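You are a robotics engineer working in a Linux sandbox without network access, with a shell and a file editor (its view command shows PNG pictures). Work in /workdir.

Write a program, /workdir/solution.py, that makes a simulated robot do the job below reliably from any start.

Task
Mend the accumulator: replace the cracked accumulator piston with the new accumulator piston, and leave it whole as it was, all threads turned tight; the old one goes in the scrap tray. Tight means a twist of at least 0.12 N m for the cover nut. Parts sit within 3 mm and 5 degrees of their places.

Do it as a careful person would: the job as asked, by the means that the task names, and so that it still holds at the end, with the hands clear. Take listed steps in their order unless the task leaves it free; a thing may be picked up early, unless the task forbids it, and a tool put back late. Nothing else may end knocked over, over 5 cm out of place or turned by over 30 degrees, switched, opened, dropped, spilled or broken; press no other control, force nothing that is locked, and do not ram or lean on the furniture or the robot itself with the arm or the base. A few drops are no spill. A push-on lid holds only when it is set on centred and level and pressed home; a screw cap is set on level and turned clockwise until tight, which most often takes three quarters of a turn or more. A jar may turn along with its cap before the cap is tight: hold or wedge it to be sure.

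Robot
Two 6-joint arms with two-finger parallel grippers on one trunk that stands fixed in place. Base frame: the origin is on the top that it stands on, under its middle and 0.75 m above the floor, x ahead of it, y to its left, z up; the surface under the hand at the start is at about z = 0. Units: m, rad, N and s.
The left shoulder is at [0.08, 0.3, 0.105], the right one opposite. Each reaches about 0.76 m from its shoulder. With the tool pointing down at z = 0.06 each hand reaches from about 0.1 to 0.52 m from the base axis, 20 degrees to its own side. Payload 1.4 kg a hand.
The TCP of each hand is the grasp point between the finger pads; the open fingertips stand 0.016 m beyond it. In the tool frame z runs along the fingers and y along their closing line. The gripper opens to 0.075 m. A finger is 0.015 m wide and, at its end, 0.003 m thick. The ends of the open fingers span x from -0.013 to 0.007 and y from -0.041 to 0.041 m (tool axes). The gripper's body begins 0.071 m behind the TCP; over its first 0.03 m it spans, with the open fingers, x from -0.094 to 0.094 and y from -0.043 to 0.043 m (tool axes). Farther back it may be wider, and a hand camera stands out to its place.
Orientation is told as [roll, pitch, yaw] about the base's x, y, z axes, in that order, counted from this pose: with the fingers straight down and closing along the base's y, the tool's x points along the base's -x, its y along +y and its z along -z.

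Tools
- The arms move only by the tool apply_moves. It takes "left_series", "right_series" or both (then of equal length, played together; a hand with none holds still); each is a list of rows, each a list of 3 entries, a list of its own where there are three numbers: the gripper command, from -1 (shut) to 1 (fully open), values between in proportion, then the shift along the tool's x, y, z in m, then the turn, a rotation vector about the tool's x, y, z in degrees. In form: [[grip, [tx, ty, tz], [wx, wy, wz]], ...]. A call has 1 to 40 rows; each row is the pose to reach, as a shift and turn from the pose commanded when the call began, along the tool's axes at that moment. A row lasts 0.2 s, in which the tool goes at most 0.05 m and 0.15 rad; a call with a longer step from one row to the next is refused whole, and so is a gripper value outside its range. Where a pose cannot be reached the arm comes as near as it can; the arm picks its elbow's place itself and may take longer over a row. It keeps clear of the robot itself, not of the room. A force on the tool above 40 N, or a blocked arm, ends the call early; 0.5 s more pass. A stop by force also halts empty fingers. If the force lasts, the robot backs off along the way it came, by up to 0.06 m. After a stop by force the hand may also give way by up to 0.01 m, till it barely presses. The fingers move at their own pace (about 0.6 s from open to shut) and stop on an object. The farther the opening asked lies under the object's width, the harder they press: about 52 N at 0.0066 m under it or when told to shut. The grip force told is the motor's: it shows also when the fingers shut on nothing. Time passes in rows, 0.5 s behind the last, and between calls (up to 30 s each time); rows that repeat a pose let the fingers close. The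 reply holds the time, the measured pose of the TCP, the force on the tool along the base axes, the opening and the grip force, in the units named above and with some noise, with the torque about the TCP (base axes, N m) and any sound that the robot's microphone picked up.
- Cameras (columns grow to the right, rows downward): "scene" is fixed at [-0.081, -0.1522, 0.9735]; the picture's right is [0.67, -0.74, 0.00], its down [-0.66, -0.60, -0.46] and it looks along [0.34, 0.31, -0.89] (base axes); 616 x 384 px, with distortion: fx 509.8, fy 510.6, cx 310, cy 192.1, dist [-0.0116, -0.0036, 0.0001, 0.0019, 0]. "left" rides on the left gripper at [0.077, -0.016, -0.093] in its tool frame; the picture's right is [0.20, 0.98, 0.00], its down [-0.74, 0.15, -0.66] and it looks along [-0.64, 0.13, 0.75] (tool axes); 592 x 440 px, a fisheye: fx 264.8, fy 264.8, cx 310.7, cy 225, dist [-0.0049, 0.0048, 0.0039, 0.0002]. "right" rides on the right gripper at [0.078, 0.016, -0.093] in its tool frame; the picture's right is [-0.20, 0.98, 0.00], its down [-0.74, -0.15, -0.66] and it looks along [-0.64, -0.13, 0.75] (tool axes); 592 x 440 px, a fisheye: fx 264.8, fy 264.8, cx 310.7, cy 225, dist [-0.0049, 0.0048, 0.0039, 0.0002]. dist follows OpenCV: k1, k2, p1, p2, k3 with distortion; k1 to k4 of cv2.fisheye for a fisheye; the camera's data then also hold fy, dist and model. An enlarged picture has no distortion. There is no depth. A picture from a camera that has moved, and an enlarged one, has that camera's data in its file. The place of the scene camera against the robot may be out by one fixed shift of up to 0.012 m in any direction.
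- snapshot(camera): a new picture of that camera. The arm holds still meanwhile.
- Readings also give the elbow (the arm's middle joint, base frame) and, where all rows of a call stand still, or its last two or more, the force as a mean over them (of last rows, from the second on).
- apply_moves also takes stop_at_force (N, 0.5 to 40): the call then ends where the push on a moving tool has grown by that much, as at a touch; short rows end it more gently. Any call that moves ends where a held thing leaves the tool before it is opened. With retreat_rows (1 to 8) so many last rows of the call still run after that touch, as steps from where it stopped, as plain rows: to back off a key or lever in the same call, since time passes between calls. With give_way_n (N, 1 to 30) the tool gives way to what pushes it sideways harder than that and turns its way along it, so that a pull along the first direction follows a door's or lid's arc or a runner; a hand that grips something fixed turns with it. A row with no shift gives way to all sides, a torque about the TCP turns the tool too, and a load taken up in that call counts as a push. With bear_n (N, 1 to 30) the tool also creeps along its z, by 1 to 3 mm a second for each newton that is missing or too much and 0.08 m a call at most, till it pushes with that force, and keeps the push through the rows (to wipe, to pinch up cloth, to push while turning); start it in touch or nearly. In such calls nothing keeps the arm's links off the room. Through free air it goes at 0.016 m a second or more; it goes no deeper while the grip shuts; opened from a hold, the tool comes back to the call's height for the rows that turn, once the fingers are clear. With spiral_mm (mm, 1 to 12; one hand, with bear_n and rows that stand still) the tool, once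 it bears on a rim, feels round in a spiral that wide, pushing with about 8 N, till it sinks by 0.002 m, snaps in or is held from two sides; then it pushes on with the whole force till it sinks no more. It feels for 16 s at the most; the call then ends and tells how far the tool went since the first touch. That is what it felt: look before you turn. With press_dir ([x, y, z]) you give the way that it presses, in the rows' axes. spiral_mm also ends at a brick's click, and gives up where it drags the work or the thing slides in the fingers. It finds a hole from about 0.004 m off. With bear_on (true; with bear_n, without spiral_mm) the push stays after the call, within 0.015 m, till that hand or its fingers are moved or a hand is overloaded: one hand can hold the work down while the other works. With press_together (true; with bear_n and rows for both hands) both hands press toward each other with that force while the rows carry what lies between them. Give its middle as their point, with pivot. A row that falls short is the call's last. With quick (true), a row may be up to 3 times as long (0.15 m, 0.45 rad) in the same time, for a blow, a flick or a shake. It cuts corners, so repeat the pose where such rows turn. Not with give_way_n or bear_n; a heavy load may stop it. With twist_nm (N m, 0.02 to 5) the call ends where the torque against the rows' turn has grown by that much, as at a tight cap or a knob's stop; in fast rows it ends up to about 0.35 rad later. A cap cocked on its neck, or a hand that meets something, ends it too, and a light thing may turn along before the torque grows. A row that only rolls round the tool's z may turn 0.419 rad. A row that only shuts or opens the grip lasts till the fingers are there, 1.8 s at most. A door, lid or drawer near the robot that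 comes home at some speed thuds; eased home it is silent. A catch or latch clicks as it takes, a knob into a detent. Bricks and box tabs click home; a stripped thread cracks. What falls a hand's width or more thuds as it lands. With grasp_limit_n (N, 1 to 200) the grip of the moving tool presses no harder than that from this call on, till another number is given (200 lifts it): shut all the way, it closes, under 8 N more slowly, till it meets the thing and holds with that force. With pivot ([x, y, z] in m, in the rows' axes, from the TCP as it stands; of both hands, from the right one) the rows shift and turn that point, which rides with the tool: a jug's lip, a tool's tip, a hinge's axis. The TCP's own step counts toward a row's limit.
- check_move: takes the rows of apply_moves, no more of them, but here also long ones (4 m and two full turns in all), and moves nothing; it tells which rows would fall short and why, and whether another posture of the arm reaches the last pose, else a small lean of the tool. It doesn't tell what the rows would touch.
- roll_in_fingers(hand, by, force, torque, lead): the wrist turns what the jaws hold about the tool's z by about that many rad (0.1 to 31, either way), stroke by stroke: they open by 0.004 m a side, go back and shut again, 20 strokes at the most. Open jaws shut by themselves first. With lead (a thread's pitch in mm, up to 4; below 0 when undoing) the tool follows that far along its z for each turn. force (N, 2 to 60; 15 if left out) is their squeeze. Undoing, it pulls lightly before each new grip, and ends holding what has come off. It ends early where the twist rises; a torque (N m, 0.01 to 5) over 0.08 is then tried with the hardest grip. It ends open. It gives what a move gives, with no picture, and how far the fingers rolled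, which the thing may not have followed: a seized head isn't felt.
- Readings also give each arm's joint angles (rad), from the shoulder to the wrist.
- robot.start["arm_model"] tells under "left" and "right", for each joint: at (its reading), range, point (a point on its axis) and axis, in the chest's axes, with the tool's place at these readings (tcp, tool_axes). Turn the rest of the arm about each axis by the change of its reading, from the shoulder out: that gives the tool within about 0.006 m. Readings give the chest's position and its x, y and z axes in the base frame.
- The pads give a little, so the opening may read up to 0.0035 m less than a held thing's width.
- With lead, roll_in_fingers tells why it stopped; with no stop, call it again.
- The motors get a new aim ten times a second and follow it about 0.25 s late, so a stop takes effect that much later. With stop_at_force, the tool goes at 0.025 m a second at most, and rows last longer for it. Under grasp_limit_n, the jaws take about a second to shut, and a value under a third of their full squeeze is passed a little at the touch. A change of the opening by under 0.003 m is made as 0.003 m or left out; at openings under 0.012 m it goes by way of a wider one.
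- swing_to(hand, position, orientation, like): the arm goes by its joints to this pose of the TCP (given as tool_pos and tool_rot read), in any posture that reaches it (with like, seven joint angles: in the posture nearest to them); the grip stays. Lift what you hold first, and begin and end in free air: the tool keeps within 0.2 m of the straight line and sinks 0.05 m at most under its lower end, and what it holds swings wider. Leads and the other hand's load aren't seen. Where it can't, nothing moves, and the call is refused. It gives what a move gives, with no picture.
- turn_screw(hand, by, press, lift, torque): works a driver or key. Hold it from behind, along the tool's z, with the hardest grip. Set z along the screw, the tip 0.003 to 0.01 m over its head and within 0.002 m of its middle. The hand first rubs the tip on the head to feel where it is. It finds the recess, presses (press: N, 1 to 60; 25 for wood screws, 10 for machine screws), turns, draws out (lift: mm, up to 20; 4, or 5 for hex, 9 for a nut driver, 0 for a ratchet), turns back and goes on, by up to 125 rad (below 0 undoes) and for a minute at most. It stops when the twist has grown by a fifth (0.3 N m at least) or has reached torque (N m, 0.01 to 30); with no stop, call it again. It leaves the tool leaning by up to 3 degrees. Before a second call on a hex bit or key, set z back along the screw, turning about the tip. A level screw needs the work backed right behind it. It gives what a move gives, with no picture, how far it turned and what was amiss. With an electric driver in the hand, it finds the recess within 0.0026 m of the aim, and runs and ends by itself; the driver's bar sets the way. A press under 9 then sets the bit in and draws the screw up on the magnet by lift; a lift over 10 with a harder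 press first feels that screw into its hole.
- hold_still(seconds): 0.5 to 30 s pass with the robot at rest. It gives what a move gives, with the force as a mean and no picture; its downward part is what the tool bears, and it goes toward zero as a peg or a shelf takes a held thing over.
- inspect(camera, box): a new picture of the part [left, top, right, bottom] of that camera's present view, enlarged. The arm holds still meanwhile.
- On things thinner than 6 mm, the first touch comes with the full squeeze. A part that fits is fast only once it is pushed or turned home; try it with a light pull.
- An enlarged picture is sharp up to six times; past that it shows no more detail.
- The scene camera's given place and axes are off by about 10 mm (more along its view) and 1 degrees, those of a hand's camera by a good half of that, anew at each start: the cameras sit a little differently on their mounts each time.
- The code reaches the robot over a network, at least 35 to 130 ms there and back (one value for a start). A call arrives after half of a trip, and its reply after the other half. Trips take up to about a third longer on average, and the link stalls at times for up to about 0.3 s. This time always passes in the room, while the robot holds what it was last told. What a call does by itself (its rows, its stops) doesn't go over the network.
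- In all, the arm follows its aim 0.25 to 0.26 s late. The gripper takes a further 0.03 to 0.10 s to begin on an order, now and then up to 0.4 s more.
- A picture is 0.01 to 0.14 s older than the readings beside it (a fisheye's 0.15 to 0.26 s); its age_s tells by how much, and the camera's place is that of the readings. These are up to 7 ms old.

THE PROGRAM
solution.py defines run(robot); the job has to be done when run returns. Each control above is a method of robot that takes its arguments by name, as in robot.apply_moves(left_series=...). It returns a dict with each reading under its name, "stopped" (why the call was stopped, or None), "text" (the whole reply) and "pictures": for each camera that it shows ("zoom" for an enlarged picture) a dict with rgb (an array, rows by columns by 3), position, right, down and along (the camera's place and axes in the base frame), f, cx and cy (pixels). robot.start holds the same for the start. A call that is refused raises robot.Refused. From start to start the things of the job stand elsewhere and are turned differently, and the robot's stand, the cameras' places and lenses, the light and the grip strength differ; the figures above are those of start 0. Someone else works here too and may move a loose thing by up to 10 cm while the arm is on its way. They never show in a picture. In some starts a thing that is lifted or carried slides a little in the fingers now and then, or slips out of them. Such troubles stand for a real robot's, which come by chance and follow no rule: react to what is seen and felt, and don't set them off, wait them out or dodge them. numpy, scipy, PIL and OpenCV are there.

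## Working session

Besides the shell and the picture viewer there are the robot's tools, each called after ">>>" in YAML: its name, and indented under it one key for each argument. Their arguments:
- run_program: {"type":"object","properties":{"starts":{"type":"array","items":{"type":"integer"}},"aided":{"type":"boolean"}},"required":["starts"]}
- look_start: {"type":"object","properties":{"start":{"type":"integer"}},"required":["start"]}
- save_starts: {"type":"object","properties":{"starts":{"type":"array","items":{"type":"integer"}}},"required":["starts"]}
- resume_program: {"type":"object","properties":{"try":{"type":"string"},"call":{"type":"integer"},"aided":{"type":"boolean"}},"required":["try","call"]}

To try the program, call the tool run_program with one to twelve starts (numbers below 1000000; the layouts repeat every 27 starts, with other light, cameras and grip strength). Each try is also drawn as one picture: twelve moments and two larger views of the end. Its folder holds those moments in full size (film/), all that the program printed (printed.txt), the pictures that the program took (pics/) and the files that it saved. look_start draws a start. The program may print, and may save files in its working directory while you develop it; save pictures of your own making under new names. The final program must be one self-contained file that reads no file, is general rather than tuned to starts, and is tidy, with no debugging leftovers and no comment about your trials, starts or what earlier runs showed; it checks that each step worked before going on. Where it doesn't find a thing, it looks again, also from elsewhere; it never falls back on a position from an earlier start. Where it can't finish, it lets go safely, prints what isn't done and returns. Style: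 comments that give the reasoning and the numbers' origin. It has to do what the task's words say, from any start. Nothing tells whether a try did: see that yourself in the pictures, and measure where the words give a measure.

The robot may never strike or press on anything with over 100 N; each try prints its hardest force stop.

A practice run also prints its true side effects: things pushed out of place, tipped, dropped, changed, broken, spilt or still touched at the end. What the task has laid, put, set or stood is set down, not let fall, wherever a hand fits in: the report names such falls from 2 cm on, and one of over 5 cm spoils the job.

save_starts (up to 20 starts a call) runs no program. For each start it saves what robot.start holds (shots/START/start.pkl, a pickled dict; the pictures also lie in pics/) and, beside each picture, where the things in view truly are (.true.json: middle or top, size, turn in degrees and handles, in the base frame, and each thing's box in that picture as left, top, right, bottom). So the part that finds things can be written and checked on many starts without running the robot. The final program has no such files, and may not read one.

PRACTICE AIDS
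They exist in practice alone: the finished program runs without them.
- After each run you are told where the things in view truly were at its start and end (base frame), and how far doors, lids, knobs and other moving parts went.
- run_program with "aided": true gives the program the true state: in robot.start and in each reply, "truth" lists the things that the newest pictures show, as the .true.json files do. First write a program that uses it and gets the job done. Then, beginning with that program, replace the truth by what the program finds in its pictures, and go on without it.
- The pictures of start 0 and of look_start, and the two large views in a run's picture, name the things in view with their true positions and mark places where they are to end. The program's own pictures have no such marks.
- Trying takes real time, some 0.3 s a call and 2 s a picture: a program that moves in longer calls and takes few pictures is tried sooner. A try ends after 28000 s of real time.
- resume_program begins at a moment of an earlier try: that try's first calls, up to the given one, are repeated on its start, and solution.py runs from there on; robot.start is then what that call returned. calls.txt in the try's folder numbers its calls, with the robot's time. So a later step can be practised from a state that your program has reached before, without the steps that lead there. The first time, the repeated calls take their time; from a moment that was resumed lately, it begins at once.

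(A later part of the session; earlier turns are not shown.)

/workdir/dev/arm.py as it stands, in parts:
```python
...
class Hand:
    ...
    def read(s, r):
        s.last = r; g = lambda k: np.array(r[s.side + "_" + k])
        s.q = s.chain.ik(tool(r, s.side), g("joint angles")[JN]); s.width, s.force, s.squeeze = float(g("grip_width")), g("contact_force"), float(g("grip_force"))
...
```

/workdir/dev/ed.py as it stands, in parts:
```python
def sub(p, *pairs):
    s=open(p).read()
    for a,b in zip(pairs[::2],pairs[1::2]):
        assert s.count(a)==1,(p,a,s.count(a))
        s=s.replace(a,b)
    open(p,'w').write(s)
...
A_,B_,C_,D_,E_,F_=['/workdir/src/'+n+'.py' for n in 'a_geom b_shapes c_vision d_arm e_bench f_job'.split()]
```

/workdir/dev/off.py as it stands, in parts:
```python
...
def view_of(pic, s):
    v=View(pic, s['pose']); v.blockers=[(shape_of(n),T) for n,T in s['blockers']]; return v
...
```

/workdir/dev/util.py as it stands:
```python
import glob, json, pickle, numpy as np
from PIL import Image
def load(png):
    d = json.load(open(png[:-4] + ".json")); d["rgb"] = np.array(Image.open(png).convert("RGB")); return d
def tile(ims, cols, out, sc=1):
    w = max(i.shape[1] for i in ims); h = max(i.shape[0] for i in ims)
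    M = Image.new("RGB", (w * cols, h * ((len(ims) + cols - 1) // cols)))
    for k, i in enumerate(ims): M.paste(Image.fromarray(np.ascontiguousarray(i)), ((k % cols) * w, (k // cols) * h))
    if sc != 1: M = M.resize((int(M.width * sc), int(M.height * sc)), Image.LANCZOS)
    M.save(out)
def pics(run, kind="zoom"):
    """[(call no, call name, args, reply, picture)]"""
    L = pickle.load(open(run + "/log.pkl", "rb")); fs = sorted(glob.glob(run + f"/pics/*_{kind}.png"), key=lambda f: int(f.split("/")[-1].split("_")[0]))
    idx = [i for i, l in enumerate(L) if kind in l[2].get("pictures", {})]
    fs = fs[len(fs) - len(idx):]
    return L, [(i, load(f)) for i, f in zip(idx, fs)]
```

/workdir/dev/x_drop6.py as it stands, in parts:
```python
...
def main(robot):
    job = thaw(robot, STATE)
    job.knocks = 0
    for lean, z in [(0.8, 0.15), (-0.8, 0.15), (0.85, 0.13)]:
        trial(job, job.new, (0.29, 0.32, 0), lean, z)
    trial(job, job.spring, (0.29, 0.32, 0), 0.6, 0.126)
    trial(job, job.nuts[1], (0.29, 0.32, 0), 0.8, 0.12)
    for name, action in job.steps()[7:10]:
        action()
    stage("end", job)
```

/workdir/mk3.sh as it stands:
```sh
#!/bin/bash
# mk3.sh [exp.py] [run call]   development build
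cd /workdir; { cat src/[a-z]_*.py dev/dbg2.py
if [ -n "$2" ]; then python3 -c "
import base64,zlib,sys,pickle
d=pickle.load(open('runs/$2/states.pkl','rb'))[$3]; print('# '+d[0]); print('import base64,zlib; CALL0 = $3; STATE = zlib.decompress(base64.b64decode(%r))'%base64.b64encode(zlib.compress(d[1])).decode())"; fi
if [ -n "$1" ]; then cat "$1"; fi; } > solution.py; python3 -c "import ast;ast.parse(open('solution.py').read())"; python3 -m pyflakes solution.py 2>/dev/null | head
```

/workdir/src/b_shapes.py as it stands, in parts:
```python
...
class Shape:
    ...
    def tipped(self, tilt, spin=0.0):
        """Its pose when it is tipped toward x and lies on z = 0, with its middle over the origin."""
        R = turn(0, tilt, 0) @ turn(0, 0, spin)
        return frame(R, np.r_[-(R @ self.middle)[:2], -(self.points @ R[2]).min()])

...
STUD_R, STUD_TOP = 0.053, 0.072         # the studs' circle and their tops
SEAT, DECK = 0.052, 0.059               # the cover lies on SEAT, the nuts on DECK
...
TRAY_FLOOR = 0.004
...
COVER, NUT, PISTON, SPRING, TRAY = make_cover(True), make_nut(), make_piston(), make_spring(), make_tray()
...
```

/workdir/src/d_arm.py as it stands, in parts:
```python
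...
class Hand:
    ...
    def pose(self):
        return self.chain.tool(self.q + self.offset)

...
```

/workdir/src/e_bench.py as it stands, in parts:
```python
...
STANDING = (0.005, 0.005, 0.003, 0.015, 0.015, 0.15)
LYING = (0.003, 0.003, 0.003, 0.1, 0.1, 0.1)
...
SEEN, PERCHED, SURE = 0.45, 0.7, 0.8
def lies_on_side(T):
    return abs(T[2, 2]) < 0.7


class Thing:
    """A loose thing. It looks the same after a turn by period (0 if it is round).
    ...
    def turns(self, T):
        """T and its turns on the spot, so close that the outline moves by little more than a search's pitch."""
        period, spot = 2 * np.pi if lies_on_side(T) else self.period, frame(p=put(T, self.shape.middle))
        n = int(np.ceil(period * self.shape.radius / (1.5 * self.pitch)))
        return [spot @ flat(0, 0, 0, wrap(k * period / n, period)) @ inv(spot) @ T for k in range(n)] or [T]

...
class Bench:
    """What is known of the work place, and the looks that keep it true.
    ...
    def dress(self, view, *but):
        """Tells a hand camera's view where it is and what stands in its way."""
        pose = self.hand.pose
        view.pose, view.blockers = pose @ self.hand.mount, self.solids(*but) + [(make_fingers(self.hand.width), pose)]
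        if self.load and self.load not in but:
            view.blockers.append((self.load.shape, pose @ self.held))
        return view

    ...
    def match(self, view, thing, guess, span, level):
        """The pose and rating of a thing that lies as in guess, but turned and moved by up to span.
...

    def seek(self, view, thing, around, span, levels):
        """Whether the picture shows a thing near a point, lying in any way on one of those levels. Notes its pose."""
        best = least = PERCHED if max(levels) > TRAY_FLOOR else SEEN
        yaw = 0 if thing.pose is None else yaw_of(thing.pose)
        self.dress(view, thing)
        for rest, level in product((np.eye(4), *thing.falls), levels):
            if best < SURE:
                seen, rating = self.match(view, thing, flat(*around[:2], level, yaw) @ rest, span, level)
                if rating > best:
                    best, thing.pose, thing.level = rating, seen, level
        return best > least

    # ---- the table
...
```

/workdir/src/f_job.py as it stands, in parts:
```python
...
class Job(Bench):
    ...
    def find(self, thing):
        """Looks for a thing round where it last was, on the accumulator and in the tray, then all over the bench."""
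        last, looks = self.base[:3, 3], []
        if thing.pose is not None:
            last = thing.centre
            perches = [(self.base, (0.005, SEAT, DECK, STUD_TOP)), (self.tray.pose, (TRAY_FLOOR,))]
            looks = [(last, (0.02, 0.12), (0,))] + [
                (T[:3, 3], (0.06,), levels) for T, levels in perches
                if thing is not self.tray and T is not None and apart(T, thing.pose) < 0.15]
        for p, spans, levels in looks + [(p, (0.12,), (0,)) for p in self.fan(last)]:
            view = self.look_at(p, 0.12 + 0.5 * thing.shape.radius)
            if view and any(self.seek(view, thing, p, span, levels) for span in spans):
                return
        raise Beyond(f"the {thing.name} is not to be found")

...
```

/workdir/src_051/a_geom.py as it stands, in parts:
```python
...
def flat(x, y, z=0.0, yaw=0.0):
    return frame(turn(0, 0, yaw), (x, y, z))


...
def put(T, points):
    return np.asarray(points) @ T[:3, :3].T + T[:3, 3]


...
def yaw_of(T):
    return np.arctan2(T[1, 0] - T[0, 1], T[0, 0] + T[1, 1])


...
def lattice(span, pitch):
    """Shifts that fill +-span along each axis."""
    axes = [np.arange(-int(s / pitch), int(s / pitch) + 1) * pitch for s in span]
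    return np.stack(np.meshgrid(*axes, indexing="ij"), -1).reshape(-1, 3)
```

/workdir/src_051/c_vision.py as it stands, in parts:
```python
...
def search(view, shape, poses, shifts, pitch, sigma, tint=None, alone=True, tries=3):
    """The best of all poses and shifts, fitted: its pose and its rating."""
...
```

```bash
cd /workdir; sed -i 's/(0.29, 0.32, 0)/(0.37, 0.26, 0)/g' dev/x_drop6.py; ./mk3.sh dev/x_drop6.py 037_start38 465; tail -12 solution.py | cut -c1-150
```

```text
        print("trial", thing.name, place, lean, "FAILED", e, len(LOG) - n); say("TRIAL FAILED", e)
        if job.load: job.lay(job.load)
def main(robot):
    job = thaw(robot, STATE)
    job.knocks = 0
    for lean, z in [(0.8, 0.15), (-0.8, 0.15), (0.85, 0.13)]:
        trial(job, job.new, (0.37, 0.26, 0), lean, z)
    trial(job, job.spring, (0.37, 0.26, 0), 0.6, 0.126)
    trial(job, job.nuts[1], (0.37, 0.26, 0), 0.8, 0.12)
    for name, action in job.steps()[7:10]:
        action()
    stage("end", job)
```

>>> resume_program:
  try: "037_start38"
  call: 465
  aided: true

```text
start 38: the program ran to its end; ended at 1286 s after 325 calls; force stops 0; side effects: none; picture: runs/054_start38/film.png
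truly, at the start (base frame, m): new accumulator piston middle [0.108, 0.1, 0.022], turned -155.0 degrees; accumulator cover middle [0.248, 0.08, 0.067], turned -90.0 degrees; cover nut middle [0.288, 0.08, 0.065], turned -90.0 degrees; cover nut middle [0.208, 0.126, 0.065], turned -90.0 degrees; cover nut middle [0.209, 0.034, 0.065], turned -90.0 degrees; scrap tray top [0.179, -0.069, 0.004], turned 64.0 degrees; pump cover middle [0.31, -0.35, 0.012], turned -90.0 degrees; outer rotor middle [0.2, -0.375, 0.006], turned -90.0 degrees; leaflet middle [0.488, 0.11, 0.133], turned -80.0 degrees; leaflet middle [0.564, -0.52, 0.133], turned -90.0 degrees; pump dowel middle [0.355, -0.555, 0.017], turned -90.0 degrees; pump body middle [0.235, -0.52, 0.018], turned -90.0 degrees; pump dowel middle [0.355, -0.595, 0.017], turned -90.0 degrees; inner rotor middle [0.365, 0.6, 0.028], turned -92.0 degrees; scrap tray middle [0.179, -0.069, 0.014], turned 64.0 degrees; pump screw middle [0.355, -0.635, 0.014], turned -90.0 degrees
truly, at the end (base frame, m): accumulator cover middle [0.248, 0.08, 0.067], turned -90.0 degrees; cover nut middle [0.426, 0.399, 0.006], turned 45.0 degrees; cover nut middle [0.276, 0.277, 0.006], turned -36.0 degrees; cover nut middle [0.326, -0.045, 0.006], turned -144.0 degrees; cracked accumulator piston middle [0.183, -0.074, 0.026], turned -110.0 degrees; scrap tray middle [0.179, -0.069, 0.014], turned 64.0 degrees; outer rotor middle [0.2, -0.375, 0.006], turned -90.0 degrees; pump cover middle [0.31, -0.35, 0.012], turned -90.0 degrees; pump body middle [0.235, -0.52, 0.018], turned -90.0 degrees; leaflet middle [0.489, 0.11, 0.133], turned -81.0 degrees; pump dowel middle [0.355, -0.555, 0.017], turned -90.0 degrees; pump dowel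 middle [0.355, -0.595, 0.017], turned -90.0 degrees; leaflet middle [0.564, -0.52, 0.133], turned -90.0 degrees; cross screwdriver middle [0.24, -0.745, 0.015], turned -110.0 degrees
Beginning anew with the new piston: it slipped from the fingers.
trial new piston (0.37, 0.26, 0) 0.8 OK 46
trial new piston (0.37, 0.26, 0) -0.8 OK 29
trial new piston (0.37, 0.26, 0) 0.85 OK 28
Beginning anew with the spring: it slipped from the fingers.
trial spring (0.37, 0.26, 0) 0.6 OK 69
Beginning anew with the cover nut: it slipped from the fingers.
trial cover nut (0.37, 0.26, 0) 0.8 OK 46
```

```bash
cd /workdir; grep -v "leeway" runs/054_start38/trace.txt | cut -c1-130 | sed -n 1,150p
```

```text
465 == take new piston t 805.6
468          true accumulator cover [299, 412, 15] -12.0 0
468          true cover nut [256, 284, 6] 25.0 0
468          true cover nut [326, -45, 6] -144.0 0
468          true cover nut [426, 399, 6] 45.0 0
468          true cracked accumulator piston [183, -74, 26] -110.0 0
468          true new accumulator piston [108, 100, 22] -155.0 0
468          true scrap tray [179, -69, 14] 64.0 0
468       spot new piston 20 0.91/1.00 98.2 100.4 -0.2 -0.2 0.2 -0.0
470    approach 0 lean 0.00
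472       spot new piston 15 0.92/1.00 97.2 100.9 0.1 -0.2 0.3 -0.0
474       spot new piston 5 0.89/0.96 96.9 100.0 0.2 -0.3 0.2 -0.0
478    shut new piston 0.0149 50.8
479 == put new piston t 825.1
481 DROP new piston 393.5 256.8 112.7 -32.8 -34.8 67.9
483 == lost new piston t 833.1
484 == take new piston t 834.3
487          true narrow spring [280, 217, 15] -58.0 0
487          true new accumulator piston [338, 208, 22] -129.0 0
487       spot new piston 20 0.10/0.56 364.4 277.6 0.6 0.1 0.1 72.2
487       spot new piston 20 0.18/0.60 362.1 291.1 32.6 63.2 117.4 -28.8
487       spot new piston 20 0.27/0.69 340.6 275.0 27.2 -7.8 75.6 9.8
487       spot new piston 120 0.84/1.00 324.7 212.2 -3.8 0.6 -0.2 72.2
489    approach -60 lean 0.00
491       spot new piston 15 0.95/1.00 324.4 211.2 -2.4 0.7 -0.1 72.2
493       spot new piston 5 0.87/0.97 324.3 210.8 -2.1 0.6 -0.1 72.2
496    shut new piston 0.0149 50.8
497 == put new piston t 854.1
497 plan 0.011 [[295.0, 180.0]]
500          true new accumulator piston [308, 176, 120] -78.0 0
500    place margin 0.011
503          true new accumulator piston [308, 179, 55] -78.0 1
503       held new piston 0.69/0.74 0.0 0.1 42.0 -0.7 0.3 -150.3
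505    set down -0.001 short 0.4 [1.4, 1.4, 1.1]
506    set down 0.004 short 2.2 [1.0, -0.3, 4.5]
507    set down 0.009000000000000001 short 7.0 [4.7, -1.7, 9.7]
511          true new accumulator piston [309, 178, 22] -78.0 0
511       spot new piston 15 0.92/1.00 294.2 180.8 -0.7 0.8 -0.1 123.2
511 TRIAL OK
511 == take new piston t 871.8
514       spot new piston 20 0.81/1.00 295.9 180.6 -2.3 0.3 -0.3 123.2
516    approach 0 lean 0.00
518       spot new piston 15 0.91/1.00 295.2 180.3 -2.2 0.6 -0.2 123.2
520       spot new piston 5 0.90/0.97 294.6 180.1 -1.7 0.7 -0.2 123.2
525    shut new piston 0.0149 51.3
526 == put new piston t 893.8
526 NO DROP
526 plan 0.011 [[295.0, 180.0]]
529          true new accumulator piston [308, 178, 120] -79.0 0
529    place margin 0.011
532          true new accumulator piston [309, 177, 54] -78.0 1
532       held new piston 0.69/0.74 0.4 0.2 42.3 -0.7 0.1 -150.1
534    set down -0.001 short -0.4 [0.5, -0.6, 0.2]
535    set down 0.004 short 2.4 [-0.2, -0.8, 3.8]
536    set down 0.009000000000000001 short 7.1 [2.0, -2.0, 9.0]
540          true new accumulator piston [308, 177, 22] -79.0 0
540       spot new piston 15 0.89/1.00 294.0 180.9 -0.8 0.9 -0.1 123.1
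540 TRIAL OK
540 == take new piston t 910.9
543       spot new piston 20 0.78/1.00 295.6 179.7 -2.5 0.3 -0.2 123.1
543       spot new piston 20 0.60/1.00 279.4 184.1 30.7 15.4 133.1 -7.3
543       spot new piston 20 0.38/1.00 275.6 188.0 27.5 17.4 98.5 -14.8
545    approach -0 lean 0.00
547       spot new piston 15 0.91/1.00 294.8 179.3 -2.1 0.6 -0.3 123.1
549       spot new piston 5 0.90/0.97 293.9 179.2 -1.9 0.7 -0.3 123.1
552    shut new piston 0.0149 51.3
553 == put new piston t 930.1
553 NO DROP
553 plan 0.011 [[295.0, 180.0]]
556          true new accumulator piston [308, 178, 122] -78.0 0
556    place margin 0.011
559          true new accumulator piston [309, 177, 53] -79.0 0
559       held new piston 0.68/0.74 -0.0 0.3 42.0 -1.0 -0.1 -150.0
562    set down -0.001 short 0.2 [0.1, 0.7, 2.3]
563    set down 0.004 short 2.4 [1.1, -1.7, 5.3]
564    set down 0.009000000000000001 short 7.0 [3.6, -2.5, 8.9]
568          true new accumulator piston [308, 178, 22] -79.0 0
568       spot new piston 15 0.90/1.00 293.5 181.2 -0.9 0.7 -0.1 123.0
568 TRIAL OK
568 == take spring t 949.0
571       spot spring 20 0.98/1.00 265.6 220.6 0.5 0.4 -0.1 32.2
573    approach -30 lean 0.00
575       spot spring 15 0.89/1.00 265.3 220.6 1.3 -0.2 -0.4 32.2
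577       spot spring 5 0.84/1.00 264.8 220.8 1.4 -0.4 -0.5 32.2
580    shut spring 0.0228 49.8
581 == put spring t 966.7
583 DROP spring 372.3 273.8 101.6 -0.0 -49.6 158.9
585 == lost spring t 975.0
586 == take spring t 976.1
589          true narrow spring [318, 228, 12] 19.0 90
589          true new accumulator piston [307, 177, 22] -77.0 0
589       spot spring 20 0.05/0.27 366.4 250.2 0.3 0.0 -0.0 165.8
589       spot spring 20 0.09/0.35 375.5 289.6 10.9 122.6 18.2 -114.3
589       spot spring 120 0.39/1.00 302.1 235.8 -0.3 0.0 0.4 165.8
589       spot spring 120 0.71/1.00 309.3 218.6 10.6 -80.3 56.0 86.4
589 plan 0.025 [[225.0, 225.0]]
591    approach -54 lean 0.60
594       spot spring 15 0.89/1.00 298.4 244.7 11.4 55.9 79.3 -53.9
596       spot spring 5 0.50/1.00 300.4 214.0 11.8 -73.1 69.2 70.6
601    shut spring 0.0227 49.5
606    set down -0.001 short 0.0 [-1.4, 2.3, 3.7]
607    set down 0.004 short 4.7 [-0.9, 2.9, 5.9]
613          true narrow spring [247, 238, 15] -117.0 180
613       spot spring 20 0.97/1.00 233.2 241.4 -0.0 0.1 0.2 -114.7
615    approach -30 lean 0.00
617       spot spring 15 0.91/1.00 231.6 242.3 0.2 -0.1 1.1 -114.8
619       spot spring 5 0.85/1.00 232.4 241.9 -0.8 -0.0 1.1 -114.8
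622    shut spring 0.0227 49.7
623 == put spring t 1046.7
623 plan 0.025 [[225.0, 225.0]]
626          true narrow spring [265, 210, 124] -93.0 180
626    place margin 0.025
629          true narrow spring [238, 222, 46] -93.0 179
629       held spring 0.64/0.68 -0.2 0.4 27.6 -0.3 1.1 66.3
631    set down -0.001 short -1.4 [0.7, 0.3, 2.0]
632    set down 0.004 short 2.8 [0.5, 0.0, 6.0]
633    set down 0.009000000000000001 short 7.5 [1.5, -0.4, 11.8]
637          true narrow spring [239, 222, 15] -93.0 180
637       spot spring 15 0.91/1.00 223.7 226.2 0.4 -0.3 1.0 -90.5
637 TRIAL OK
637 == take cover nut t 1064.3
640       spot cover nut 20 0.92/1.00 241.7 287.8 -1.1 0.0 -0.0 114.8
642    approach -1 lean 0.00
644       spot cover nut 15 0.95/1.00 242.0 287.6 -2.4 0.0 -0.6 115.1
646       spot cover nut 5 0.91/1.00 242.0 287.2 -3.0 -0.1 -0.8 114.8
650    shut cover nut 0.014 47.2
651 == put cover nut t 1084.5
653 DROP cover nut 383.1 260.1 104.6 -47.9 -24.0 106.1
655 == lost cover nut t 1091.8
656 == take cover nut t 1092.7
659          true cover nut [301, 245, 6] 5.0 0
659       spot cover nut 20 0.09/0.09 363.5 246.3 -0.0 0.0 0.0 137.2
659       spot cover nut 20 0.10/0.14 362.0 247.8 10.9 -139.1 114.2 0.0
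659       spot cover nut 20 0.08/0.33 360.9 252.2 8.8 -68.8 94.7 87.6
659       spot cover nut 120 0.92/1.00 287.3 248.4 -1.5 -0.2 -0.2 152.8
661    approach 46 lean 0.00
663       spot cover nut 15 0.94/1.00 286.5 248.2 -2.8 0.1 -1.0 155.0
665       spot cover nut 5 0.93/1.00 286.9 248.0 -3.2 0.0 -1.4 155.1
668    shut cover nut 0.014 46.8
669 == put cover nut t 1112.6
669 plan 0.026 [[265.0, 280.0]]
672          true cover nut [281, 278, 123] -36.0 1
672    place margin 0.026
675          true cover nut [279, 278, 39] -36.0 1
675       held cover nut 0.59/0.57 0.2 0.4 20.5 1.0 -0.8 -120.0
677    set down -0.001 short -0.4 [0.4, 1.5, 2.7]
678    set down 0.004 short 1.0 [-0.3, -0.2, 5.0]
679    set down 0.009000000000000001 short 5.7 [-2.5, -0.1, 8.6]
683          true cover nut [276, 277, 6] -36.0 0
683       spot cover nut 15 0.94/1.00 260.9 279.7 -0.8 -0.0 -0.7 115.2
```

```bash
cd /workdir; cat dev/off.py; echo ----; cat dev/offjob.py; echo ----; cat dev/t_lying.py; echo ---; cat dev/t_perch2.py; for r in runs/04[45]_* runs/05[12]_*; do grep -m1 "spot new piston 20 " $r/trace.txt | awk '{printf "%s ", $6}'; done; echo
```

```text
# offline replay helpers: rebuild views of logged searches
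import sys, glob, os; sys.path.insert(0,'/workdir/dev')
from util import *
for f in sorted(glob.glob('/workdir/src/[a-f]_*.py')): exec(open(f).read())
np.set_printoptions(precision=4, suppress=True, linewidth=170)
def mm(T): return " ".join("%.1f" % x for x in np.r_[T[:3, 3] * 1000, np.degrees(gap(T)[3:])])
def say(*a): pass
def note(*a): pass
def shape_of(n): return make_fingers(n) if isinstance(n,float) else globals()[n]
def view_of(pic, s):
    v=View(pic, s['pose']); v.blockers=[(shape_of(n),T) for n,T in s['blockers']]; return v
def draw(view, items, scale=1.5):
    im = cv2.resize(view.rgb, None, fx=scale, fy=scale, interpolation=cv2.INTER_CUBIC)
    for shape, T, col in items:
        P, D = shape.edges(put(inv(T), view.pose[:3, 3]))
        for u in view.pixel(put(T, P)):
            if np.abs(u).max() < 5000: cv2.circle(im, tuple((((u + .5) * scale - .5) * 16).astype(int).tolist()), 14, col, -1, cv2.LINE_AA, 4)
    return im
----
exec(open('/workdir/dev/off.py').read())
_s=open('/workdir/dev/dbg2.py').read()
exec(_s[_s.index('def freeze'):_s.index('STATES = {}')])
def job_of(run, k=0):
    st=pickle.load(open(f'/workdir/runs/{run}/states.pkl','rb'))
    key=k if k in st else sorted(st)[k]
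    return thaw(None, st[key][1])
----
exec(open('/workdir/dev/off.py').read())
import time
L,P=pics('runs/052_start124'); P=dict(P); ims=[]
for r_in in (0, 0.0195, 0.0205, 0.0215):
  shape=make_piston()
  if r_in: shape.arc(r_in,0,30)
  th=Thing('p',shape,brown,0)
  for i in (458,464,467):
    s=L[i][2]['searches'][0]; v=view_of(P[i],s); v.cast=L[i][2]['cast']; t0=time.time()
    guess=flat(0.355,0.22,TRAY_FLOOR)@shape.tipped(2.25)
    T,r=search(v,shape,th.turns(guess),lattice((0.06,0.06,0),th.pitch),th.pitch,LYING,brown,False)
    print(r_in,i,'%.2f'%r,(put(T,shape.middle)*1000).round(1),np.degrees(np.arccos(T[2,2])).round(1),np.degrees(azimuth(T[:3,2])).round(1),'%.1fs'%(time.time()-t0))
    if r_in==0.0205: ims.append(draw(v,[(shape,T,(0,255,0))],1.5))
tile(ims,3,'v/show.png',0.7)
---
exec(open('/workdir/dev/off.py').read())
import collections
for run in sys.argv[1:]:
    L,P=pics(run); P=dict(P); n=0
    for i in sorted(P):
        rows=[]
        for s in L[i][2].get('searches',[]):
            if s['tint'] and not s['alone'] and s['poses'][0][2,3]>0.045 and s['shifts'] is not None and np.ptp(s['shifts'][:,0])>0.08:
                v=view_of(P[i],s); v.cast=L[i][2]['cast']; shape=shape_of(s['shape']); tint=globals()[s['tint']]
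                sig=LYING if lies_on_side(s['poses'][0]) else TILTED
                T,r=search(v,shape,s['poses'],s['shifts'],s['pitch'],sig,tint,False); out=["%.2f"%r]
                for k in range(3):
                    T,r=search(v,shape,[T],lattice((0.006,0.006,0.003),s['pitch']),s['pitch'],sig,tint,False,2); out.append("%.2f"%r)
                rows.append((r,s['shape'],' '.join(out),mm(T)))
        if rows:
            key={'COVER':'accumulator cover','NUT':'cover nut','SPRING':'narrow','PISTON':'piston'}[rows[0][1]]
            tr=[(t['name'][:7],(np.array(t['centre'])*1000).round().astype(int).tolist(),t['tilt']) for t in L[i][2].get('truth',[]) if key in t['name'] and 'centre' in t and t['centre'][2]>0.03]
            print(run[5:],i,*max(rows)[1:],tr); n+=1
            if n>=8: break
0.88/1.00 0.88/1.00 0.86/1.00 0.77/1.00 0.04/1.00 0.86/1.00 0.89/1.00 0.87/1.00 0.84/1.00 0.87/1.00 0.76/1.00 0.82/1.00 0.86/1.00 0.82/1.00 0.83/1.00 0.88/1.00 0.83/1.00 0.91/1.00 0.83/1.00 0.79/1.00 0.84/1.00 0.85/1.00 0.90/1.00 0.82/1.00 0.81/1.00 0.84/1.00 0.84/1.00 0.88/1.00 0.78/1.00 0.83/1.00 0.80/1.00 0.82/1.00 0.90/1.00 0.83/1.00 0.84/1.00 0.83/1.00 0.90/1.00 0.82/1.00 0.76/1.00 0.91/1.00 0.84/1.00 0.90/1.00 0.84/1.00 0.81/1.00 0.83/1.00 0.90/1.00 
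```

```bash
cd /workdir; cat dev/util.py | head -40; nproc; cat > dev/t_fp.py <<'E'
exec(open('/workdir/dev/off.py').read())
# upright pistons: how do the fallen outlines rate?
for run in sys.argv[1:]:
    L,P=pics(run); P=dict(P); out=[]
    for i in sorted(P):
        ss=L[i][2].get('searches',[])
        if ss and ss[0]['shape']=='PISTON' and ss[0]['tint'] in('white','brown') and ss[0]['shifts'] is not None and 0.035<np.ptp(ss[0]['shifts'][:,0])<0.045 and i>100 and ss[0]['poses'][0][2,2]>0.9:
            s=ss[0]; v=view_of(P[i],s); v.cast=L[i][2]['cast']; tint=globals()[s['tint']]
            th=Thing('p',PISTON,tint,0); c=put(s['poses'][0],PISTON.middle); rs=[]
            for span in (0.02,0.12):
                for rest in (np.eye(4),PISTON.tipped(2.25),PISTON.tipped(np.pi/2)):
                    g=flat(*c[:2],0)@rest
                    T,r=search(v,PISTON,th.turns(g),lattice((span,span,0),th.pitch),th.pitch,LYING if lies_on_side(g) else STANDING,tint,True); rs.append('%.2f'%r)
                if float(rs[0])>0.6: break
            out.append((i,' '.join(rs)))
    print(run[5:],out,flush=True)
E
ls -d runs/04[45]_* runs/05[12]_* | xargs -P 4 -n 3 python3 dev/t_fp.py 2>&1 | sort | cut -c1-160
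```

```text
import glob, json, pickle, numpy as np
from PIL import Image
def load(png):
    d = json.load(open(png[:-4] + ".json")); d["rgb"] = np.array(Image.open(png).convert("RGB")); return d
def tile(ims, cols, out, sc=1):
    w = max(i.shape[1] for i in ims); h = max(i.shape[0] for i in ims)
    M = Image.new("RGB", (w * cols, h * ((len(ims) + cols - 1) // cols)))
    for k, i in enumerate(ims): M.paste(Image.fromarray(np.ascontiguousarray(i)), ((k % cols) * w, (k // cols) * h))
    if sc != 1: M = M.resize((int(M.width * sc), int(M.height * sc)), Image.LANCZOS)
    M.save(out)
def pics(run, kind="zoom"):
    """[(call no, call name, args, reply, picture)]"""
    L = pickle.load(open(run + "/log.pkl", "rb")); fs = sorted(glob.glob(run + f"/pics/*_{kind}.png"), key=lambda f: int(f.split("/")[-1].split("_")[0]))
    idx = [i for i, l in enumerate(L) if kind in l[2].get("pictures", {})]
    fs = fs[len(fs) - len(idx):]
    return L, [(i, load(f)) for i, f in zip(idx, fs)]
2
044_start27 [(476, '0.88 0.66 0.39')]
044_start28 [(491, '0.88 0.66 0.38')]
044_start29 [(529, '0.86 0.63 0.43')]
044_start30 [(503, '0.77 0.66 0.42')]
044_start43 [(490, '0.04 0.05 0.05 0.86 0.51 0.30')]
044_start44 [(497, '0.86 0.64 0.37')]
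044_start47 [(472, '0.89 0.67 0.46')]
044_start48 [(483, '0.87 0.67 0.39'), (489, '0.04 0.07 0.08 0.90 0.63 0.30')]
044_start50 [(478, '0.84 0.69 0.39')]
044_start51 [(491, '0.87 0.66 0.40')]
044_start53 [(487, '0.76 0.63 0.40'), (493, '0.07 0.11 0.11 0.74 0.53 0.43')]
044_start73 [(533, '0.82 0.66 0.36')]
045_start106 [(482, '0.86 0.63 0.29')]
045_start31 [(492, '0.82 0.61 0.50')]
045_start33 [(500, '0.83 0.62 0.36')]
045_start34 [(478, '0.88 0.65 0.28')]
045_start40 [(483, '0.83 0.62 0.36')]
045_start41 [(526, '0.91 0.65 0.35')]
045_start42 [(473, '0.83 0.64 0.29')]
045_start45 [(686, '0.79 0.66 0.43')]
045_start49 [(486, '0.84 0.67 0.36')]
045_start59 [(708, '0.85 0.61 0.27')]
045_start62 [(508, '0.90 0.67 0.30')]
045_start90 [(498, '0.82 0.65 0.58'), (514, '0.83 0.64 0.59')]
051_start107 [(476, '0.81 0.64 0.40')]
051_start108 [(504, '0.84 0.68 0.37')]
051_start109 [(483, '0.84 0.66 0.37')]
051_start110 [(497, '0.88 0.63 0.46')]
051_start111 [(480, '0.78 0.64 0.41')]
051_start112 [(480, '0.83 0.69 0.47')]
051_start113 [(680, '0.80 0.66 0.29')]
051_start114 [(471, '0.82 0.62 0.41'), (480, '0.00 0.01 0.03 0.84 0.61 0.50')]
051_start115 []
051_start116 [(556, '0.82 0.63 0.39'), (590, '0.90 0.65 0.29')]
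051_start117 [(500, '0.83 0.58 0.58')]
051_start118 [(559, '0.84 0.64 0.33')]
052_start115 [(486, '0.83 0.66 0.30')]
052_start119 [(494, '0.90 0.65 0.38')]
052_start120 [(506, '0.82 0.61 0.51')]
052_start121 [(495, '0.76 0.67 0.38')]
052_start122 [(496, '0.91 0.64 0.41')]
052_start123 [(474, '0.84 0.67 0.36')]
052_start124 [(458, '0.07 0.08 0.17 0.22 0.22 0.41'), (531, '0.05 0.07 0.19 0.20 0.31 0.31'), (602, '0.07 0.09 0.18 0.22 0.27 0.31')]
052_start125 [(482, '0.90 0.62 0.42')]
052_start126 [(713, '0.84 0.70 0.37')]
052_start127 [(564, '0.81 0.68 0.38')]
052_start128 [(477, '0.83 0.67 0.38')]
052_start129 [(483, '0.90 0.63 0.44')]
```

```bash
cd /workdir; python3 - <<'E'
import glob,re
for f in sorted(glob.glob('runs/0[3-5]*/trace.txt')):
    L=[l.split() for l in open(f)]
    by={}
    for l in L:
        if len(l)>5 and l[1]=='spot' and l[0].isdigit():
            k=[j for j,x in enumerate(l) if '/' in x][0]
            rx,ry=float(l[k+4]),float(l[k+5])
            by.setdefault((l[0],' '.join(l[2:k-1])),[]).append((l[k-1],float(l[k].split('/')[0]),round((rx*rx+ry*ry)**.5),round(float(l[k+3]))))
    for (c,n),v in by.items():
        if len(v)>1 and max(x[1] for x in v)>0.45 and any(x[2]>40 and x[1]>0.45 for x in v):
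            print(f[5:17],c,n,' '.join('%s:%.2f@%d'%x[:3] for x in v if x[1]>0.33))
E
```

```text
038_start38/ 558 cover nut 20:0.71@0 20:0.59@180 20:0.51@93
038_start38/ 606 cover nut 120:0.65@0 120:0.83@180
038_start38/ 631 cover nut 20:0.39@0 20:0.37@180 20:0.78@101
038_start38/ 638 cover nut 120:0.34@180 120:0.47@126
038_start38/ 820 cover nut 120:0.39@0 120:0.43@180 120:0.59@96
038_start38/ 856 cover nut 20:0.38@0 20:0.39@180 20:0.55@96
038_start38/ 891 cover nut 20:0.41@0 20:0.39@180 20:0.70@97
038_start38/ 926 cover nut 20:0.40@0 20:0.38@180 20:0.68@97
039_start38/ 412 cover nut 120:0.48@0 120:0.52@180 120:0.81@117
039_start38/ 482 cover nut 20:0.40@0 20:0.43@180 20:0.83@102
039_start38/ 539 cover nut 20:0.40@0 20:0.45@180 20:0.77@104
039_start38/ 543 cover nut 20:0.53@0 20:0.47@180 20:0.79@104
039_start38/ 547 cover nut 20:0.41@0 20:0.44@180 20:0.77@105
039_start38/ 551 cover nut 20:0.54@0 20:0.47@180 20:0.81@103
039_start38/ 555 cover nut 20:0.35@0 20:0.41@180 20:0.69@103
039_start38/ 559 cover nut 20:0.53@0 20:0.45@180 20:0.79@103
039_start38/ 563 cover nut 20:0.40@0 20:0.47@180 20:0.74@104
039_start38/ 567 cover nut 20:0.53@0 20:0.50@180 20:0.80@103
039_start38/ 571 cover nut 20:0.34@0 20:0.44@180 20:0.67@102
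039_start38/ 575 cover nut 20:0.54@0 20:0.49@180 20:0.80@103
039_start38/ 579 cover nut 20:0.39@0 20:0.43@180 20:0.75@104
039_start38/ 583 cover nut 20:0.54@0 20:0.48@180 20:0.80@102
039_start38/ 586 cover nut 20:0.55@0 20:0.47@180 20:0.82@103
039_start38/ 590 cover nut 20:0.37@0 20:0.71@98
039_start38/ 594 cover nut 20:0.54@0 20:0.49@180 20:0.79@103
039_start38/ 598 cover nut 20:0.35@0 20:0.71@104
039_start38/ 602 cover nut 20:0.54@0 20:0.51@180 20:0.80@103
039_start38/ 606 cover nut 20:0.34@0 20:0.40@180 20:0.67@104
039_start38/ 610 cover nut 20:0.54@0 20:0.49@180 20:0.80@103
039_start38/ 613 cover nut 20:0.53@0 20:0.48@180 20:0.81@102
039_start38/ 617 cover nut 20:0.35@0 20:0.65@98
039_start38/ 621 cover nut 20:0.54@0 20:0.53@180 20:0.80@103
039_start38/ 625 cover nut 20:0.37@0 20:0.41@180 20:0.74@103
039_start38/ 629 cover nut 20:0.53@0 20:0.51@180 20:0.80@105
039_start38/ 633 cover nut 20:0.39@0 20:0.47@180 20:0.73@101
039_start38/ 637 cover nut 20:0.53@0 20:0.53@180 20:0.81@103
039_start38/ 640 cover nut 20:0.52@0 20:0.47@180 20:0.80@103
039_start38/ 644 cover nut 20:0.40@0 20:0.47@180 20:0.74@98
039_start38/ 648 cover nut 20:0.55@0 20:0.50@180 20:0.80@103
039_start38/ 652 cover nut 20:0.34@0 20:0.41@180 20:0.67@104
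039_start38/ 656 cover nut 20:0.54@0 20:0.45@180 20:0.81@103
039_start38/ 660 cover nut 20:0.38@0 20:0.44@180 20:0.68@104
039_start38/ 664 cover nut 20:0.53@0 20:0.49@180 20:0.82@103
039_start38/ 667 cover nut 20:0.53@0 20:0.44@180 20:0.82@103
039_start38/ 671 cover nut 20:0.36@0 20:0.38@180 20:0.69@98
039_start38/ 675 cover nut 20:0.56@0 20:0.46@180 20:0.78@103
039_start38/ 679 cover nut 20:0.38@0 20:0.46@180 20:0.73@103
039_start38/ 683 cover nut 20:0.53@0 20:0.51@180 20:0.81@105
039_start38/ 687 cover nut 20:0.40@0 20:0.45@180 20:0.72@101
039_start38/ 691 cover nut 20:0.55@0 20:0.47@180 20:0.81@102
039_start38/ 694 cover nut 20:0.55@0 20:0.52@180 20:0.82@102
039_start38/ 698 cover nut 20:0.37@0 20:0.42@180 20:0.66@98
039_start38/ 702 cover nut 20:0.54@0 20:0.50@180 20:0.81@102
039_start38/ 706 cover nut 20:0.65@102
039_start38/ 710 cover nut 20:0.52@0 20:0.51@180 20:0.79@103
039_start38/ 714 cover nut 20:0.37@0 20:0.36@180 20:0.67@99
039_start38/ 718 cover nut 20:0.54@0 20:0.53@180 20:0.81@103
040_start38/ 412 cover nut 120:0.55@0 120:0.54@180 120:0.77@113
040_start38/ 480 cover nut 20:0.52@0 20:0.44@180 20:0.72@126
040_start38/ 552 cover nut 120:0.47@0 120:0.51@180 120:0.78@111
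040_start38/ 618 cover nut 120:0.50@0 120:0.55@180 120:0.85@118
040_start38/ 764 cover nut 120:0.69@0 120:0.84@180
040_start38/ 785 cover nut 20:0.57@0 20:0.60@180 20:0.69@118
040_start38/ 926 cover nut 120:0.67@0 120:0.82@180
040_start38/ 947 cover nut 20:0.51@0 20:0.62@180 20:0.73@116
041_start38/ 410 cover nut 120:0.67@0 120:0.80@180
041_start38/ 436 cover nut 20:0.58@0 20:0.59@180 20:0.69@109
041_start38/ 550 spring 120:0.49@0 120:0.80@98
041_start38/ 619 spring 20:0.52@0 20:0.76@103
041_start38/ 641 spring 20:0.39@0 20:0.74@101
041_start38/ 663 spring 20:0.45@1 20:0.76@93
041_start38/ 730 spring 20:0.36@94 120:0.52@0 120:0.63@98
041_start38/ 745 spring 120:0.45@0 120:0.68@93
041_start38/ 768 spring 20:0.57@0 20:0.72@96
041_start38/ 836 cover nut 120:0.65@0 120:0.85@180
044_start51/ 610 cover nut 120:0.51@0 120:0.50@180 120:0.49@97
048_start38/ 536 spring 60:0.56@4 60:0.53@2 60:0.52@4 60:0.71@92 60:0.67@108 60:0.61@99
048_start38/ 557 spring 20:0.51@0 20:0.72@95
048_start38/ 660 spring 120:0.48@1 120:0.65@90
048_start38/ 723 spring 120:0.46@0 120:0.76@119
048_start38/ 730 spring 20:0.54@0 20:0.67@120
048_start38/ 739 spring 120:0.41@0 120:0.76@92
048_start38/ 747 spring 20:0.53@0 20:0.69@120
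048_start38/ 756 spring 120:0.37@0 120:0.75@89
053_start124 463 cracked piston 60:0.47@0 60:0.71@142 60:0.47@109
053_start124 485 cracked piston 20:0.49@152
053_start124 494 cracked piston 20:0.72@0 20:0.66@134 20:0.38@97
054_start38/ 543 new piston 20:0.78@0 20:0.60@134 20:0.38@100
054_start38/ 589 spring 120:0.39@0 120:0.71@98
054_start38/ 686 new piston 20:0.79@0 20:0.63@133 20:0.36@98
```

```bash
cd /workdir; cat dev/ed.py; python3 - <<'E'
exec(open('/workdir/dev/ed.py').read())
sub(E_, '''    def seek(self, view, thing, around, span, levels):
        """Whether the picture shows a thing near a point, lying in any way on one of those levels. Notes its pose."""
        best = least = PERCHED if max(levels) > TRAY_FLOOR else SEEN
        yaw = 0 if thing.pose is None else yaw_of(thing.pose)
        self.dress(view, thing)
        for rest, level in product((np.eye(4), *thing.falls), levels):
            if best < SURE:
                seen, rating = self.match(view, thing, flat(*around[:2], level, yaw) @ rest, span, level)
                if rating > best:
                    best, thing.pose, thing.level = rating, seen, level
        return best > least
''', '''    def seek(self, view, thing, around, spans, levels):
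        """Whether the picture shows a thing near a point, lying in any way on one of those levels. Notes its pose.

        The outlines of a part's ways to lie are much alike. It has seldom fallen, so upright gets a small lead.
        """
        best = least = PERCHED if max(levels) > TRAY_FLOOR else SEEN
        yaw = 0 if thing.pose is None else yaw_of(thing.pose)
        self.dress(view, thing)
        for rest, span, level in product((np.eye(4), *thing.falls), spans, levels):
            if best < SURE:
                seen, rating = self.match(view, thing, flat(*around[:2], level, yaw) @ rest, span, level)
                if rating > best:
                    thing.pose, thing.level = seen, level
                    best = rating + 0.05 * (thing.upright and level == 0)
        return best > least
''')
sub(F_, "if view and any(self.seek(view, thing, p, span, levels) for span in spans):", "if view and self.seek(view, thing, p, spans, levels):")
E
cat > dev/t_fp2.py <<'E'
exec(open('/workdir/dev/offjob.py').read())
# lying piston outlines on the accumulator, where there is none
import time
for run,calls in (('053_start124',[460]),('052_start124',None),('052_start125',None),('052_start126',None),('052_start127',None),('051_start116',None)):
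    L,P=pics('runs/'+run); P=dict(P); n=0
    for i in sorted(P):
        ss=[s for s in L[i][2].get('searches',[]) if s['tint'] and not s['alone'] and s['shifts'] is not None and np.ptp(s['shifts'][:,0])>0.08 and s['poses'][0][2,3]>0.045]
        if not ss: continue
        s=ss[0]; v=view_of(P[i],s); v.cast=L[i][2]['cast']; c=s['poses'][0][:2,3]; out=[]; t0=time.time()
        b=Bench.__new__(Bench); b.solids=lambda *a: []
        for tint in (white,brown):
            th=Thing('p',PISTON,tint,0)
            for rest in (np.eye(4),PISTON.tipped(2.25),PISTON.tipped(np.pi/2)):
                out.append('%.2f'%max(b.match(v,th,flat(*c,l)@rest,0.06,l)[1] for l in (0.005,SEAT,DECK,STUD_TOP)))
        print(run,i,s['shape'],out,'%.0fs'%(time.time()-t0),flush=True); n+=1
        if n>=2: break
E
python3 dev/t_fp2.py
```

```text
def sub(p, *pairs):
    s=open(p).read()
    for a,b in zip(pairs[::2],pairs[1::2]):
        assert s.count(a)==1,(p,a,s.count(a))
        s=s.replace(a,b)
    open(p,'w').write(s)
def cut(p,a,b,new):
    s=open(p).read(); i=s.index(a); j=s.index(b,i); open(p,'w').write(s[:i]+new+s[j:])
A_,B_,C_,D_,E_,F_=['/workdir/src/'+n+'.py' for n in 'a_geom b_shapes c_vision d_arm e_bench f_job'.split()]
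053_start124 8 PISTON ['0.31', '0.40', '0.42', '0.24', '0.24', '0.30'] 48s
052_start124 461 PISTON ['0.32', '0.41', '0.44', '0.17', '0.28', '0.24'] 47s
052_start124 534 PISTON ['0.28', '0.42', '0.32', '0.18', '0.24', '0.27'] 43s
```

```bash
cd /workdir; python3 - <<'E'
exec(open('/workdir/dev/ed.py').read())
sub(E_, "best = rating + 0.05 * (thing.upright and level == 0)", "best = rating + 0.05 * (thing.upright and level <= TRAY_FLOOR)")
E
./mk3.sh; tail -3 solution.py
```

```text
    finally:
        pickle.dump(LOG, open("log.pkl", "wb")); TRACE.close()
def main(robot): _run(robot)
```

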